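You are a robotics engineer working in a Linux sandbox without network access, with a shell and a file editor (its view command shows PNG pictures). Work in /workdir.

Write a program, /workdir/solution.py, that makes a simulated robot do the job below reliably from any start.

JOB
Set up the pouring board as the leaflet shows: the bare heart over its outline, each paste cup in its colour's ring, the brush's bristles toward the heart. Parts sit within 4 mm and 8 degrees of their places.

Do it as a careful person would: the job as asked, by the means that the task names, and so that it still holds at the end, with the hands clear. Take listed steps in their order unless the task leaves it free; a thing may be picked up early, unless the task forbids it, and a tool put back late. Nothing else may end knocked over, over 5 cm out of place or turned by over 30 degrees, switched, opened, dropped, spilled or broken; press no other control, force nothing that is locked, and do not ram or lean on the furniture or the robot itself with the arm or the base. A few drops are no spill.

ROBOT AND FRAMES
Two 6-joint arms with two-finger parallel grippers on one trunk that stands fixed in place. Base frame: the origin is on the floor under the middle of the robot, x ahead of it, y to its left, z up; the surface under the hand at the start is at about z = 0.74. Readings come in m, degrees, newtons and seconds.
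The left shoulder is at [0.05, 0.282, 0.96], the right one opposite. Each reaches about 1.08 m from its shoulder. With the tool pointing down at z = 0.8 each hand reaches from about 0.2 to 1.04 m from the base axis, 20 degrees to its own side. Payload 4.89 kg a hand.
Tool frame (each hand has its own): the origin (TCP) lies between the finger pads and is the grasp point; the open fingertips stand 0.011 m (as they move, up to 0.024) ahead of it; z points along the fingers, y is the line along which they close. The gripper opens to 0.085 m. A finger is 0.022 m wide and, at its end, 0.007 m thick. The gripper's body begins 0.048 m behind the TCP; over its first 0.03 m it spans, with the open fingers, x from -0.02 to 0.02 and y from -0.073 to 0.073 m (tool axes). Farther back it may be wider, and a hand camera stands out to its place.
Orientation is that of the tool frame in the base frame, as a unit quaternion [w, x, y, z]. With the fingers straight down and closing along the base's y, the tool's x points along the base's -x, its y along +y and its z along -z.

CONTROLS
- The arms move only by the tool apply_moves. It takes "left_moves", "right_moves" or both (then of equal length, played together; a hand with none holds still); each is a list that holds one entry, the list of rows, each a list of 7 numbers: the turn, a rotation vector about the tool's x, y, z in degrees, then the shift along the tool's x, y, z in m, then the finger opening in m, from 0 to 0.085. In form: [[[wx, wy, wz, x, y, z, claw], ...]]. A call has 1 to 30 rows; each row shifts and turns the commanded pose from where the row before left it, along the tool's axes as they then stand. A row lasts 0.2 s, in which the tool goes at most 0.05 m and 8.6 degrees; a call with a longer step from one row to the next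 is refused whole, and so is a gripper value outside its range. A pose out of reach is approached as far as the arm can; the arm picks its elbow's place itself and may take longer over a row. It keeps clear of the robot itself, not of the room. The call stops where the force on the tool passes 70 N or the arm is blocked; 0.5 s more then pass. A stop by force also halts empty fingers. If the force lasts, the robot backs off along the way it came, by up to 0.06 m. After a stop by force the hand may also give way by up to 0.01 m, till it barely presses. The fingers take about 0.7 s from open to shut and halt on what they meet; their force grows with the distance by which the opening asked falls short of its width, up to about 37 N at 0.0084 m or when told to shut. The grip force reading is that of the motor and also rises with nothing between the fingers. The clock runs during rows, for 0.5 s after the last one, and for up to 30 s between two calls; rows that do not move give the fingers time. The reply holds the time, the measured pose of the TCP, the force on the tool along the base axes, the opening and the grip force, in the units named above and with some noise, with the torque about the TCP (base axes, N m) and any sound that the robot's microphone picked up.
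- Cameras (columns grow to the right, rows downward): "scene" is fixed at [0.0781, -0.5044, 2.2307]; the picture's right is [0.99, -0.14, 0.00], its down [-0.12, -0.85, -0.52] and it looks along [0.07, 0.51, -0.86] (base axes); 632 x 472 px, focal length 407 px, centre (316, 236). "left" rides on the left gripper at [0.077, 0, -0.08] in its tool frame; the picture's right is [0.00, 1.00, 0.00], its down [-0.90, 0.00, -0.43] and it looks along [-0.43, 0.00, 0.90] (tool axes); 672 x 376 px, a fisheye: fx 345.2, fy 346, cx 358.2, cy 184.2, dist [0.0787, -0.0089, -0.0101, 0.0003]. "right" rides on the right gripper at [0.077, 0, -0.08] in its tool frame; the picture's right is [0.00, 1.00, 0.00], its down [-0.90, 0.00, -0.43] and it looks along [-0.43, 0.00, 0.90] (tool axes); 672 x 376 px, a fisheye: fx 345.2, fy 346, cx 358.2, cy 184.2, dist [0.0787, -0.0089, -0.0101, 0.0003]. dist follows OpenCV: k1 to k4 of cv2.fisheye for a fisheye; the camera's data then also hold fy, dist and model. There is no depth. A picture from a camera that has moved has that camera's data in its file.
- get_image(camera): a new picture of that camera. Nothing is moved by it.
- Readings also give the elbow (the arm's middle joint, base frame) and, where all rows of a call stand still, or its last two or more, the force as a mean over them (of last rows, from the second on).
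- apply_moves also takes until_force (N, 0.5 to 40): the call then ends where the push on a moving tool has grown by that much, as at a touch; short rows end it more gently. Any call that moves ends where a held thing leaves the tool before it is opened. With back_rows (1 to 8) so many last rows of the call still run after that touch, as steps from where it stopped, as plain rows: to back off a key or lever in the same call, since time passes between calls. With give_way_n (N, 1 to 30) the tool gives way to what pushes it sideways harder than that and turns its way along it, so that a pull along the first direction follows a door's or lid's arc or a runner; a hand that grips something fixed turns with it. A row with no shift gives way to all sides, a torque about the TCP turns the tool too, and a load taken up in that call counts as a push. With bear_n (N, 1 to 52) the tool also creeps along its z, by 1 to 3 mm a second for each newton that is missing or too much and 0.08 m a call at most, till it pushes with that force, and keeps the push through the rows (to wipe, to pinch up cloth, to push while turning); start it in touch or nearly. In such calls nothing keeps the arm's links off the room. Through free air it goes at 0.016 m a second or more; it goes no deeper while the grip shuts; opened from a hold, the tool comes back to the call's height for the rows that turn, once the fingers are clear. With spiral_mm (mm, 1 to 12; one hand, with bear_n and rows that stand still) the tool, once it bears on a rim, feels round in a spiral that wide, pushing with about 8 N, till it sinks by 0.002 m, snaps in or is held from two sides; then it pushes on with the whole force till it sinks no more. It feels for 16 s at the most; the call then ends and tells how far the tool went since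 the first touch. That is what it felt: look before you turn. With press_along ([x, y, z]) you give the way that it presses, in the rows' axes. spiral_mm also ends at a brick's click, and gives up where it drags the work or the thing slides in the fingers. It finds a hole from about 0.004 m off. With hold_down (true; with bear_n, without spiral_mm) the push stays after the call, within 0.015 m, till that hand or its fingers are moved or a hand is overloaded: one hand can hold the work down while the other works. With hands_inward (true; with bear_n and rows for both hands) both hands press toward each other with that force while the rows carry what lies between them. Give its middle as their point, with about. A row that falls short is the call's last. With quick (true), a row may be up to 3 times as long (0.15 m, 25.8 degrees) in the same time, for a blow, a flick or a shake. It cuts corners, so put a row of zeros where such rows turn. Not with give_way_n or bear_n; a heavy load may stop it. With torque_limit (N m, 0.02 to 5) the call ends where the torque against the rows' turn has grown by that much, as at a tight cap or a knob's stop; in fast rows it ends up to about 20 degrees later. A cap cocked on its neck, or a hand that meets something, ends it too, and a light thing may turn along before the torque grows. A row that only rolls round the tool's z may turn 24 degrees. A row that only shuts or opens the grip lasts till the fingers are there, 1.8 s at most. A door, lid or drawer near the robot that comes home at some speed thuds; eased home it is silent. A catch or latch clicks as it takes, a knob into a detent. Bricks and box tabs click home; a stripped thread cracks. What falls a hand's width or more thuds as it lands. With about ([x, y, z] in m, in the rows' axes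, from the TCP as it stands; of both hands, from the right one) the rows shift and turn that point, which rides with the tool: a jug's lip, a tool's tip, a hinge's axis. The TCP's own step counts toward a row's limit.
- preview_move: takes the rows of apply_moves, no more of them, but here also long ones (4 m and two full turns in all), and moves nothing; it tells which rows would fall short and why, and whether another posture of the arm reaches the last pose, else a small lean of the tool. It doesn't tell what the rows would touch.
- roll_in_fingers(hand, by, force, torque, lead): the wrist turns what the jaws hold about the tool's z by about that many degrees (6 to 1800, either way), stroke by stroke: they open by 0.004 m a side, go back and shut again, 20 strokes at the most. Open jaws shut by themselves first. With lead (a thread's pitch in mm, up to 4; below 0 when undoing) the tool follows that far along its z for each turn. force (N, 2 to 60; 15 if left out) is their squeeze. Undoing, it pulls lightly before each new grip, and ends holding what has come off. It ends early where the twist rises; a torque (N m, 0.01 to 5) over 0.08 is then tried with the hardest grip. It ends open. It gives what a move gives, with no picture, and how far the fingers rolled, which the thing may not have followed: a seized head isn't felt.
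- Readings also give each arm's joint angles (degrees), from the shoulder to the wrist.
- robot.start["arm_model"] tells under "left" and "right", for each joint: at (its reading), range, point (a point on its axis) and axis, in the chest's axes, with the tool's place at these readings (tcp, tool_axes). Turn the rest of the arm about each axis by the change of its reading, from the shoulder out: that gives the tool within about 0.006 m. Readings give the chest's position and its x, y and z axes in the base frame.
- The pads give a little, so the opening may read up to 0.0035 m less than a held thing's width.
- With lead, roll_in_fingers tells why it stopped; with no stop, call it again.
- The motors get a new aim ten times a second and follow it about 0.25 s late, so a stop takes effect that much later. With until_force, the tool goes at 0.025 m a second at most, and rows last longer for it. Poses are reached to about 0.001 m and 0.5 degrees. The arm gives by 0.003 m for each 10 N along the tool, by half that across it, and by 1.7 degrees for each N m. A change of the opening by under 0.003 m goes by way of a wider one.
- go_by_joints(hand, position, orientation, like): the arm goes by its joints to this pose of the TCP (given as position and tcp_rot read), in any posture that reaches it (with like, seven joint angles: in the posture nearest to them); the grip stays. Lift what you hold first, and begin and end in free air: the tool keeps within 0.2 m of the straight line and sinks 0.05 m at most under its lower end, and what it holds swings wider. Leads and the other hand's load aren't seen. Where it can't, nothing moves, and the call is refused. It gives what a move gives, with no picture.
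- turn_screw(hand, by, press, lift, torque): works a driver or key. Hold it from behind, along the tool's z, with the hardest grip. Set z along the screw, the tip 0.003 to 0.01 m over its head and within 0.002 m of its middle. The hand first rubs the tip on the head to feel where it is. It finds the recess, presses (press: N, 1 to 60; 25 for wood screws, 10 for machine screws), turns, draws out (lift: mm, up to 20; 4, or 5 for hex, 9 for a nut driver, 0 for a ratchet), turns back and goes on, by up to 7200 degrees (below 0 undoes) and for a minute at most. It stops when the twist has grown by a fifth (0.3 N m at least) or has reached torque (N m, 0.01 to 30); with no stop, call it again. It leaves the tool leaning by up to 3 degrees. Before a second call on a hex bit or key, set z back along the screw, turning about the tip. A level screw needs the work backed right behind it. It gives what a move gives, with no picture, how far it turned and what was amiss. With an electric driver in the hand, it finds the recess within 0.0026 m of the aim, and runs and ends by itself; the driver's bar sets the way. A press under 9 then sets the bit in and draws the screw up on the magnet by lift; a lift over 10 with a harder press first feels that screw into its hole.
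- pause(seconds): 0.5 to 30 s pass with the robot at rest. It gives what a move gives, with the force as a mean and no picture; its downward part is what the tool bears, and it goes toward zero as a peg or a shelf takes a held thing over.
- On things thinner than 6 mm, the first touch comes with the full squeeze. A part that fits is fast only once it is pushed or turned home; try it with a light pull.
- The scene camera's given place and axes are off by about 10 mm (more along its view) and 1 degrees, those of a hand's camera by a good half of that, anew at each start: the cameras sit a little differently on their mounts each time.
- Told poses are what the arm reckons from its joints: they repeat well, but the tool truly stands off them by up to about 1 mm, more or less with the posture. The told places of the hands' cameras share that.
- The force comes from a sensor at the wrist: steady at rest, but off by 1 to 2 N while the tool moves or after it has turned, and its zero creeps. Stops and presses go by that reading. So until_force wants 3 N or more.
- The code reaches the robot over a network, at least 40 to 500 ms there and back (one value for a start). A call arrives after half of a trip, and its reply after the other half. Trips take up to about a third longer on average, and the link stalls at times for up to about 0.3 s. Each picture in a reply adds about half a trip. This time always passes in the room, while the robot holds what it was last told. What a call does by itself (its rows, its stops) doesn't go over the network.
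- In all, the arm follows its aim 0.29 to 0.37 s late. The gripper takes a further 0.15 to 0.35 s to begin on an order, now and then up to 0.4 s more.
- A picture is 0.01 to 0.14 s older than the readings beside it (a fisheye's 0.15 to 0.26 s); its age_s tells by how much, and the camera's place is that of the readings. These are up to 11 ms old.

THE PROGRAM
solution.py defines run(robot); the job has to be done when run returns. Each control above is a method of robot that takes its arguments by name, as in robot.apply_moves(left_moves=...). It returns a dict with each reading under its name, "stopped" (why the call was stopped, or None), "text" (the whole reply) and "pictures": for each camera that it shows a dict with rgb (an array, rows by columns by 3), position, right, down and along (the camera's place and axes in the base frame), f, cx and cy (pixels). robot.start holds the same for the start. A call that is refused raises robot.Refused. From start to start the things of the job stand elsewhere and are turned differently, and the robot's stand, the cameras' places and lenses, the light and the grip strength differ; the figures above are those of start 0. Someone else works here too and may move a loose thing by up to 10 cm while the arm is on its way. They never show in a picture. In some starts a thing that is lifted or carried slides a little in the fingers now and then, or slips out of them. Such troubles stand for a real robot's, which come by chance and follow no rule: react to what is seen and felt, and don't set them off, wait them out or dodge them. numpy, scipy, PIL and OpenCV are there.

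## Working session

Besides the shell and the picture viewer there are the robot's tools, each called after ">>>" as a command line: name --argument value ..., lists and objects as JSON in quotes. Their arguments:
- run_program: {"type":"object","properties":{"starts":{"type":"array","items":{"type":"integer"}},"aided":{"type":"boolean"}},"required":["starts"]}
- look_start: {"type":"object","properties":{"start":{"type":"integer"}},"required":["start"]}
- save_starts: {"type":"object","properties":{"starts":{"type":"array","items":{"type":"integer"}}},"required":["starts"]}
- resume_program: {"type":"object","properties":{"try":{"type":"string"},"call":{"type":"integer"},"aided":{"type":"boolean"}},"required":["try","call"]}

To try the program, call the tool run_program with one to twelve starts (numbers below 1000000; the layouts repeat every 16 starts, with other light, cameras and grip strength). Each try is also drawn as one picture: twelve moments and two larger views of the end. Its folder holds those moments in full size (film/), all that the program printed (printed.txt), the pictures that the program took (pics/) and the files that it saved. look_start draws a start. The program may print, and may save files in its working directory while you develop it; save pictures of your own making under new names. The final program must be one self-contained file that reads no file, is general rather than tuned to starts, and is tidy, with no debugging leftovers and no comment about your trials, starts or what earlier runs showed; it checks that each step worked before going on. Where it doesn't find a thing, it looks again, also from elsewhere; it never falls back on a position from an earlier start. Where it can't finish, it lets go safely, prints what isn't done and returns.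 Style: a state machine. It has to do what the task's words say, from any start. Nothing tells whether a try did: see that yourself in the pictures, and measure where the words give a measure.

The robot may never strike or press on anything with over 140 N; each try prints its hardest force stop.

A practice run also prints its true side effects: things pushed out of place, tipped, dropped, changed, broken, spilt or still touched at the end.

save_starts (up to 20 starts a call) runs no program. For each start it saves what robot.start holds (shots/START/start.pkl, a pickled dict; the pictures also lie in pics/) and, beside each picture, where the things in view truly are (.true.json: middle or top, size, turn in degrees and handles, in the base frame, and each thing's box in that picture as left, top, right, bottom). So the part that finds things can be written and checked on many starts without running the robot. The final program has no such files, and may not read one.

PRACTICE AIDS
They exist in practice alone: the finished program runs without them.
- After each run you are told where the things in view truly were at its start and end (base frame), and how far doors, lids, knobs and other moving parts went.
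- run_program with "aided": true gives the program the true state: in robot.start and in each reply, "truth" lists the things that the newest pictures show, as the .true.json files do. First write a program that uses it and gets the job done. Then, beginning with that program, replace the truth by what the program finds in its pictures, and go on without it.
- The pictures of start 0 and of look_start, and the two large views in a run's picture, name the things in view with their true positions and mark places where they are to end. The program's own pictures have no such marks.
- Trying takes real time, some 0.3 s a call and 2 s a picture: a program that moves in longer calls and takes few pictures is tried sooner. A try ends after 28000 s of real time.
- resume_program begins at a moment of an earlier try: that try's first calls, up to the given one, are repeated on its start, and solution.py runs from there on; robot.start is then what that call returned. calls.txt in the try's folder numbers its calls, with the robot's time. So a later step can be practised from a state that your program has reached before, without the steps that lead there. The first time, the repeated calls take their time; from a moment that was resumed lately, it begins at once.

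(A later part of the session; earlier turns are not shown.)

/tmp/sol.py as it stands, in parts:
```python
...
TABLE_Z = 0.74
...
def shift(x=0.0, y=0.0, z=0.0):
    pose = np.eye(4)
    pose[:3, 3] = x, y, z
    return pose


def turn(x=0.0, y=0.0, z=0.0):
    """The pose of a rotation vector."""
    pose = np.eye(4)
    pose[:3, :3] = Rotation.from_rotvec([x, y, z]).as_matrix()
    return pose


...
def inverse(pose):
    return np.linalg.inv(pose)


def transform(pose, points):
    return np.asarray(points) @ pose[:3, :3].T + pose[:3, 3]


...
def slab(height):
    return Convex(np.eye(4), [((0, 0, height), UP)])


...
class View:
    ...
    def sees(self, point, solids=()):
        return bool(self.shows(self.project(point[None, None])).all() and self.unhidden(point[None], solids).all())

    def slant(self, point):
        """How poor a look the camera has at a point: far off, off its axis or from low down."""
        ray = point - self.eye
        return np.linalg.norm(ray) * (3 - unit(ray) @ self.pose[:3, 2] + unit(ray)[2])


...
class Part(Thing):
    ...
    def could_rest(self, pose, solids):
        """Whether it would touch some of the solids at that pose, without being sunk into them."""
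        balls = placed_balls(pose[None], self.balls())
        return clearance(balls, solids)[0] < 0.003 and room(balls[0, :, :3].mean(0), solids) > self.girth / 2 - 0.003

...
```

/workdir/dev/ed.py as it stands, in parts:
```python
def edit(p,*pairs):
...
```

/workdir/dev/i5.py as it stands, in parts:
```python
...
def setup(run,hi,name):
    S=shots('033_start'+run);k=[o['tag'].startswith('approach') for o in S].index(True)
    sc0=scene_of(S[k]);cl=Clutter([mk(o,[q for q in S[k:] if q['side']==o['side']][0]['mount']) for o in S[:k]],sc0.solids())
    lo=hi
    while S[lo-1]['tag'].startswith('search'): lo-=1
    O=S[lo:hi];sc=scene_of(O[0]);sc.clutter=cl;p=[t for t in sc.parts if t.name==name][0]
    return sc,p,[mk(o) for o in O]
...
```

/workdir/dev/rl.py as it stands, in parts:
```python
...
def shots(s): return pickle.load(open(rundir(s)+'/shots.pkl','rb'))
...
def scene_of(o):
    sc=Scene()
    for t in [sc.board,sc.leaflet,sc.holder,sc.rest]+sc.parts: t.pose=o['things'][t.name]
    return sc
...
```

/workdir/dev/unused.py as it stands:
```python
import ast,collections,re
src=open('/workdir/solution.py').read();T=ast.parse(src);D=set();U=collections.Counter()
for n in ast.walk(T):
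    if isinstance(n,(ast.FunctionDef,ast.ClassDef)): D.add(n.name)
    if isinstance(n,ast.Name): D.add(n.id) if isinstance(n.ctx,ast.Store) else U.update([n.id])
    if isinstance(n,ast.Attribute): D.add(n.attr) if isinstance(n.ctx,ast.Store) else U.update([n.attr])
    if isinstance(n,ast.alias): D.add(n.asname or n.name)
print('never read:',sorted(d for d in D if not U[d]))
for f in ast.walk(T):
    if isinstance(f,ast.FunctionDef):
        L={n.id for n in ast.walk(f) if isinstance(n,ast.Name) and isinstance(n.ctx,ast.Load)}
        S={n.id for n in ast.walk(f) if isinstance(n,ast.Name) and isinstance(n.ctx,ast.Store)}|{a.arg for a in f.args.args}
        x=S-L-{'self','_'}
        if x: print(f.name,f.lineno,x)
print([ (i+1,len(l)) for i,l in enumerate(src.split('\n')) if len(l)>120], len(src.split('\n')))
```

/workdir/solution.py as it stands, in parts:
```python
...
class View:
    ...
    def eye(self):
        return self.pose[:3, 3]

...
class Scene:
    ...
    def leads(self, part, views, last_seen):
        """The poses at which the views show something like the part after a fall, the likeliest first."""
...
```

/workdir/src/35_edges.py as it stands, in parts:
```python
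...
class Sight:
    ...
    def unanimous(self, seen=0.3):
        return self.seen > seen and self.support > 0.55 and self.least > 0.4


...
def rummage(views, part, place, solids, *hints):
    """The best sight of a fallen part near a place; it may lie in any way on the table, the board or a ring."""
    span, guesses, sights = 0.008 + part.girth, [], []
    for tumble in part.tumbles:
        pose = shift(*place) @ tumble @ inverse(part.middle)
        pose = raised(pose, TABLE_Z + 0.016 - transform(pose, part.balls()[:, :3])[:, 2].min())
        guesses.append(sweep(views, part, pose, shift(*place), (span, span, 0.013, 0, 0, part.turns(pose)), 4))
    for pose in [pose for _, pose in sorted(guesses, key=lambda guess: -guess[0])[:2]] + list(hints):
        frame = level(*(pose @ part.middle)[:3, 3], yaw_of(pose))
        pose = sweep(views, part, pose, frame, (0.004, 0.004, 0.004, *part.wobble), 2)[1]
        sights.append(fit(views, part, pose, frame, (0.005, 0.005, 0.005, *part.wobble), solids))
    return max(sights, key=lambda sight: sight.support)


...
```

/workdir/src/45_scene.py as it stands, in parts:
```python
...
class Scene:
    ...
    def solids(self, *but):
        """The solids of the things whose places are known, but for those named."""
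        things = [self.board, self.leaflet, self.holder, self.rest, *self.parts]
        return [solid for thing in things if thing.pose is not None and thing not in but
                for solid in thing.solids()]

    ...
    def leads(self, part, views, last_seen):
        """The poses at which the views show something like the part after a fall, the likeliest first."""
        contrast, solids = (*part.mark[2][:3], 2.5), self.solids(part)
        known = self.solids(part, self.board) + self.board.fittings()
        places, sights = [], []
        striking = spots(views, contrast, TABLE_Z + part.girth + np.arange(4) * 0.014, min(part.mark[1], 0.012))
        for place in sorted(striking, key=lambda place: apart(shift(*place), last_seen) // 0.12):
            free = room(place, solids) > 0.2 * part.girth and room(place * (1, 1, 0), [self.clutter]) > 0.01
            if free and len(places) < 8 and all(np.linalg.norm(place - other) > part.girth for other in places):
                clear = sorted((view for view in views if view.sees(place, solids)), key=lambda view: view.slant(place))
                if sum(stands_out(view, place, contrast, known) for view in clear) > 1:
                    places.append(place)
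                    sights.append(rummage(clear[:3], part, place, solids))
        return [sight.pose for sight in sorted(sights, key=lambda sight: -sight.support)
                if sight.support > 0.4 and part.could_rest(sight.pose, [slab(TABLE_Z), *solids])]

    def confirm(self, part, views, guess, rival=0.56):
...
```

```bash
cd /workdir; python - <<'E'
import sys
sys.path.insert(0,'dev'); from ed import edit
edit('45_scene.py',('''        places, sights = [], []
''','''        places, sights, most = [], [], min(5 + len(views), 26)
'''),('if free and len(places) < 8 and all(','if free and len(places) < most and all('),
('''                    sights.append(rummage(clear[:3], part, place, solids))
        return [sight.pose for sight in sorted(sights, key=lambda sight: -sight.support)
                if sight.support > 0.4 and part.could_rest(sight.pose, [slab(TABLE_Z), *solids])]
''','''                    sight = rummage(clear[:3], part, place, solids)
                    if sight.support > 0.4 and part.could_rest(sight.pose, [slab(TABLE_Z), *solids]):
                        sights.append(sight)
                        if sight.unanimous() and sight.support > 0.85:
                            break
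        return [sight.pose for sight in sorted(sights, key=lambda sight: -sight.support)]
'''))
edit('35_edges.py',('''    """The best sight of a fallen part near a place; it may lie in any way on the table, the board or a ring."""
''','''    """The best sight of a fallen part near a place; it may lie in any way on the table, the board or a ring.

    A coarse search may mistake one end for the other, so its best guesses are also tried turned round.
    """
'''),('''    for pose in [pose for _, pose in sorted(guesses, key=lambda guess: -guess[0])[:2]] + list(hints):
''','''    poses = [pose for _, pose in sorted(guesses, key=lambda guess: -guess[0])[:3]]
    pivots = [shift(*(pose @ part.middle)[:3, 3]) for pose in poses]
    turned = [pivot @ turn(z=np.pi) @ inverse(pivot) @ pose for pivot, pose in zip(pivots, poses)]
    for pose in [*poses, *turned, *hints]:
'''))
E
python dev/build.py; python dev/unused.py | tail -1; cd dev; cat > i7.py <<'E'
# fallen-part benchmark: old (top 2) against new (top 3 + turned) on all recorded drops
from f0 import *
from multiprocessing import Pool
C=[]
for d in sorted(glob.glob('/workdir/runs/0[23]*/log.txt')):
    for l in open(d):
        m=re.match(r'search c\d+ v(\d+) .* views ((?:riser cup \d|\w+ paste cup|dropper|brush)) at \[(.*?)\] err \[(.*?)\] tilt \S+/(\d+)',l)
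        if m and int(m[5])>5 and np.abs(np.array(m[4].split(),float)).max()<8: C.append((d.split('/')[-2],int(m[1]),m[2],np.array(m[3].split(),float),int(m[5])))
C+=[('033_start161',93,'riser cup 3',np.array((.849,.259,.776)),98),('033_start169',148,'silver paste cup',np.array((.882,-.068,.768)),180)]
def job(c):
    run,hi,name,at,tilt=c;S=shots(run);lo=hi
    while S[lo-1]['tag'].startswith('search'): lo-=1
    O=S[lo:hi];sc=scene_of(O[0]);p=[t for t in sc.parts if t.name==name][0];key={'riser':'riser','brush':'dabbing'}.get(name.split()[0],name)
    t=min([t for o in O for t in o['truth'] or [] if key in t['name'] and 'size' in t],key=lambda t:np.linalg.norm(t['centre']-at));c=np.array(t['centre']);solids=sc.solids(p)
    V=sorted((v for v in map(mk,O) if v.sees(c,solids)),key=lambda v:v.slant(c))[:3];G=rummage.__globals__;got=[];f=G['fit']
    G['fit']=lambda *a:got.append(f(*a)) or got[-1]
    try: rummage(V,p,c+(0.004,-0.003,0),solids)
    finally: G['fit']=f
    r=[]
    for X in (got[:2],got):
        x=max(X,key=lambda s:s.support);z={Riser:0.02,PasteCup:0.0285,Dropper:0.049}.get(type(p),0)
        r.append(f"{x.support:.2f} e{np.linalg.norm(transform(x.pose,(0,0,z))-c)*1000:.0f} t{np.degrees(np.arccos(np.clip(x.pose[2,2],-1,1))):.0f}")
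    print(run,name,t['tilt'],'|',r[0],'|',r[1] if r[0]!=r[1] else '=',flush=True)
if __name__=='__main__':
    C=C[-26:];print(len(C),flush=True);cv2.setNumThreads(1)
    with Pool(2) as P: P.map(job,C,1)
E
OMP_NUM_THREADS=1 OPENBLAS_NUM_THREADS=1 timeout 1500 python i7.py > /tmp/i7.txt 2>&1; cat /tmp/i7.txt
```

```text
[] 2069
Still running in the background as job /tmp/bash_jobs.1000/494a82ae7a99 (pid 13275).
```

```bash
cat /tmp/i7.txt
```

```text
23
021_start111 riser cup 3 20 | 0.85 e1 t20 | =
021_start111 riser cup 4 15 | 0.57 e37 t176 | =
021_start110 riser cup 3 99 | 0.65 e1 t101 | =
021_start111 riser cup 4 15 | 0.57 e41 t79 | 0.87 e2 t19
021_start112 riser cup 2 15 | 0.89 e1 t15 | =
021_start111 dropper 90 | 0.93 e1 t91 | 0.94 e1 t90
021_start112 riser cup 3 99 | 0.90 e1 t98 | =
027_start135 dropper 90 | 0.95 e3 t90 | =
021_start113 riser cup 4 180 | 0.76 e2 t175 | =
033_start159 riser cup 1 8 | 0.87 e2 t11 | =
033_start159 riser cup 2 21 | 0.90 e2 t18 | =
033_start161 riser cup 2 15 | 0.91 e1 t12 | =
033_start159 riser cup 4 99 | 0.79 e3 t99 | =
033_start168 riser cup 1 8 | 0.90 e1 t9 | =
033_start166 riser cup 1 100 | 0.53 e37 t171 | =
033_start168 riser cup 1 8 | 0.90 e1 t10 | =
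033_start168 riser cup 3 168 | 0.74 e3 t172 | =
033_start169 riser cup 4 99 | 0.53 e3 t96 | =
033_start169 riser cup 4 99 | 0.48 e15 t180 | 0.52 e11 t92
033_start169 gold paste cup 82 | 0.89 e2 t82 | =
033_start169 red paste cup 95 | 0.79 e2 t96 | =
033_start161 riser cup 3 98 | 0.60 e7 t84 | =
033_start169 silver paste cup 180 | 0.33 e20 t46 | 0.38 e11 t105
```

```bash
cd /workdir; python - <<'E'
import sys
sys.path.insert(0,'dev'); from ed import edit
edit('35_edges.py',('''    pivots = [shift(*(pose @ part.middle)[:3, 3]) for pose in poses]
    turned = [pivot @ turn(z=np.pi) @ inverse(pivot) @ pose for pivot, pose in zip(pivots, poses)]
''','''    turned = [pose @ part.middle @ turn(y=np.pi) @ inverse(part.middle) for pose in poses]
'''))
E
python dev/build.py; cd dev; sed -i "s/C=C\[-26:\];/C=[c for c in C if (c[0][-3:],c[2]) in {('111','riser cup 4'),('166','riser cup 1'),('169','riser cup 4'),('161','riser cup 3'),('169','silver paste cup'),('110','riser cup 3'),('113','riser cup 4'),('169','red paste cup')}];/" i7.py; OMP_NUM_THREADS=1 OPENBLAS_NUM_THREADS=1 timeout 560 python i7.py; sed -n '/^class Brush/,/^    def /p' ../src/40_things.py
```

```text
10
021_start111 riser cup 4 15 | 0.57 e37 t176 | =
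021_start111 riser cup 4 15 | 0.57 e41 t79 | 0.87 e2 t19
021_start110 riser cup 3 99 | 0.65 e1 t101 | =
021_start113 riser cup 4 180 | 0.76 e2 t175 | =
033_start166 riser cup 1 100 | 0.53 e37 t171 | 0.58 e42 t3
033_start169 riser cup 4 99 | 0.53 e3 t96 | =
033_start169 riser cup 4 99 | 0.48 e15 t180 | 0.52 e11 t93
033_start169 red paste cup 95 | 0.79 e2 t96 | =
033_start161 riser cup 3 98 | 0.60 e7 t84 | =
033_start169 silver paste cup 180 | 0.33 e20 t46 | 0.38 e11 t105
class Brush(Part):
    """The frame lies in the middle, with the bristles toward -x."""
    PIECES = [((-0.075, -0.064), (0.0027, 0.0035), DARK), ((-0.035, -0.009), (0.0037, 0.0037), DARK),
              ((-0.009, 0.0785), (0.0042, 0.0028), PLAIN)]
    IN_HOLDER = shift(-0.02, -0.013, 0.028)
    seats, socket, margins = [shift(*BRUSH_PLACE, 0.016)], 0.008, (0.027, 0.016)
    play = (0, 0, 0, 0, 0, 0), (0, 0.001, 0.0002, 0, 0, 0)
    size, grain = 0.08, 2
    mark = ((-0.022, 0, 0), 0.008, DARK)
    lying, middle = shift(z=TABLE_Z + 0.004), shift(*mark[0])
    tumbles, wobble = [turn(y=tilt * DEG) for tilt in (0, 6, -6)], (0, 5 * DEG, 2 * DEG)

    def lies(self, pose):
```

```bash
cd /workdir; python - <<'E'
import sys
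sys.path.insert(0,'dev'); from ed import edit
edit('35_edges.py',('''on the table, the board or a ring.

    A coarse search may mistake one end for the other, so its best guesses are also tried turned round.
    """
''','''on the table, the board or a ring."""
'''),('''    poses = [pose for _, pose in sorted(guesses, key=lambda guess: -guess[0])[:3]]
    turned = [pose @ part.middle @ turn(y=np.pi) @ inverse(part.middle) for pose in poses]
    for pose in [*poses, *turned, *hints]:
''','''    for pose in [pose for _, pose in sorted(guesses, key=lambda guess: -guess[0])[:3]] + list(hints):
'''))
E
python dev/build.py; python dev/unused.py | tail -1; awk 'length>120' solution.py | wc -l; diff /tmp/solution_032.py solution.py; cp solution.py /tmp/solution_034.py; md5sum solution.py; cd dev; cat > i8.py <<'E'
from i5 import *
def aimed(v): a=v.pose[:3,2];return v.eye+a*(0.79-v.eye[2])/a[2]
sc,p,V=setup('159',125,'red paste cup');t0=time.time()
print([(g@p.middle)[:3,3] for g in sc.leads(p,V,shift(0.55,0.03,0.8))],round(time.time()-t0))
E
OMP_NUM_THREADS=1 timeout 500 python i8.py
```

```text
[] 2063
0
675c675
<     for pose in [pose for _, pose in sorted(guesses, key=lambda guess: -guess[0])[:2]] + list(hints):
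---
>     for pose in [pose for _, pose in sorted(guesses, key=lambda guess: -guess[0])[:3]] + list(hints):
715c715
< BOARD_Z = 0.754
---
> BOARD_Z, RING_HEIGHT = 0.754, 0.012
798c798
<         solids += [Cone(self.pose, *RINGS[colour], (0, 0.012), [0.022 if colour == "blue" else 0.028] * 2)
---
>         solids += [Cone(self.pose, *RINGS[colour], (0, RING_HEIGHT), [0.022 if colour == "blue" else 0.028] * 2)
991c991,992
<         return [shift(z=BOARD_Z if on_board else TABLE_Z)]
---
>         """On the board it may also have come to stand across the tops of the rings."""
>         return [shift(z=z) for z in ((BOARD_Z, BOARD_Z + RING_HEIGHT) if on_board else (TABLE_Z,))]
1043c1044
<     socket, near, lookalikes = 0.012, 0.3, 8
---
>     socket, near, lookalikes = RING_HEIGHT, 0.3, 8
1065c1066
<     seats, socket, hover = [shift(*RINGS["blue"])], 0.012, 0.09
---
>     seats, socket, hover = [shift(*RINGS["blue"])], RING_HEIGHT, 0.09
1317c1318
<         solids, best, found = self.solids(thing), 0.1, None
---
>         solids, best, found, witnesses = self.solids(thing), 0.1, None, []
1330,1332c1331,1334
<                     best, thing.pose, found = score, joint.pose, (agreed, joint)
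<         if found and self.mapped and thing.tumbles and found[1].support < 0.8:
<             self.confirm(thing, found[0][-3:], thing.pose, found[1].support)
---
>                     best, thing.pose, found, witnesses = score, joint.pose, joint, agreed[-3:]
>         if found and self.mapped and thing.tumbles and found.support < 0.8:
>             thing.pose = found.pose if found.unanimous() else None
>             self.confirm(thing, witnesses, found.pose, max(found.support, 0.56))
1338c1340
<         places, sights = [], []
---
>         places, sights, most = [], [], min(5 + len(views), 26)
1342c1344
<             if free and len(places) < 8 and all(np.linalg.norm(place - other) > part.girth for other in places):
---
>             if free and len(places) < most and all(np.linalg.norm(place - other) > part.girth for other in places):
1346,1348c1348,1353
<                     sights.append(rummage(clear[:3], part, place, solids))
<         return [sight.pose for sight in sorted(sights, key=lambda sight: -sight.support)
<                 if sight.support > 0.4 and part.could_rest(sight.pose, [slab(TABLE_Z), *solids])]
---
>                     sight = rummage(clear[:3], part, place, solids)
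>                     if sight.support > 0.4 and part.could_rest(sight.pose, [slab(TABLE_Z), *solids]):
>                         sights.append(sight)
>                         if sight.unanimous() and sight.support > 0.85:
>                             break
>         return [sight.pose for sight in sorted(sights, key=lambda sight: -sight.support)]
392e5d40fb0701c06e053617f066c683  solution.py
[array([0.525, 0.   , 0.764])] 16
```

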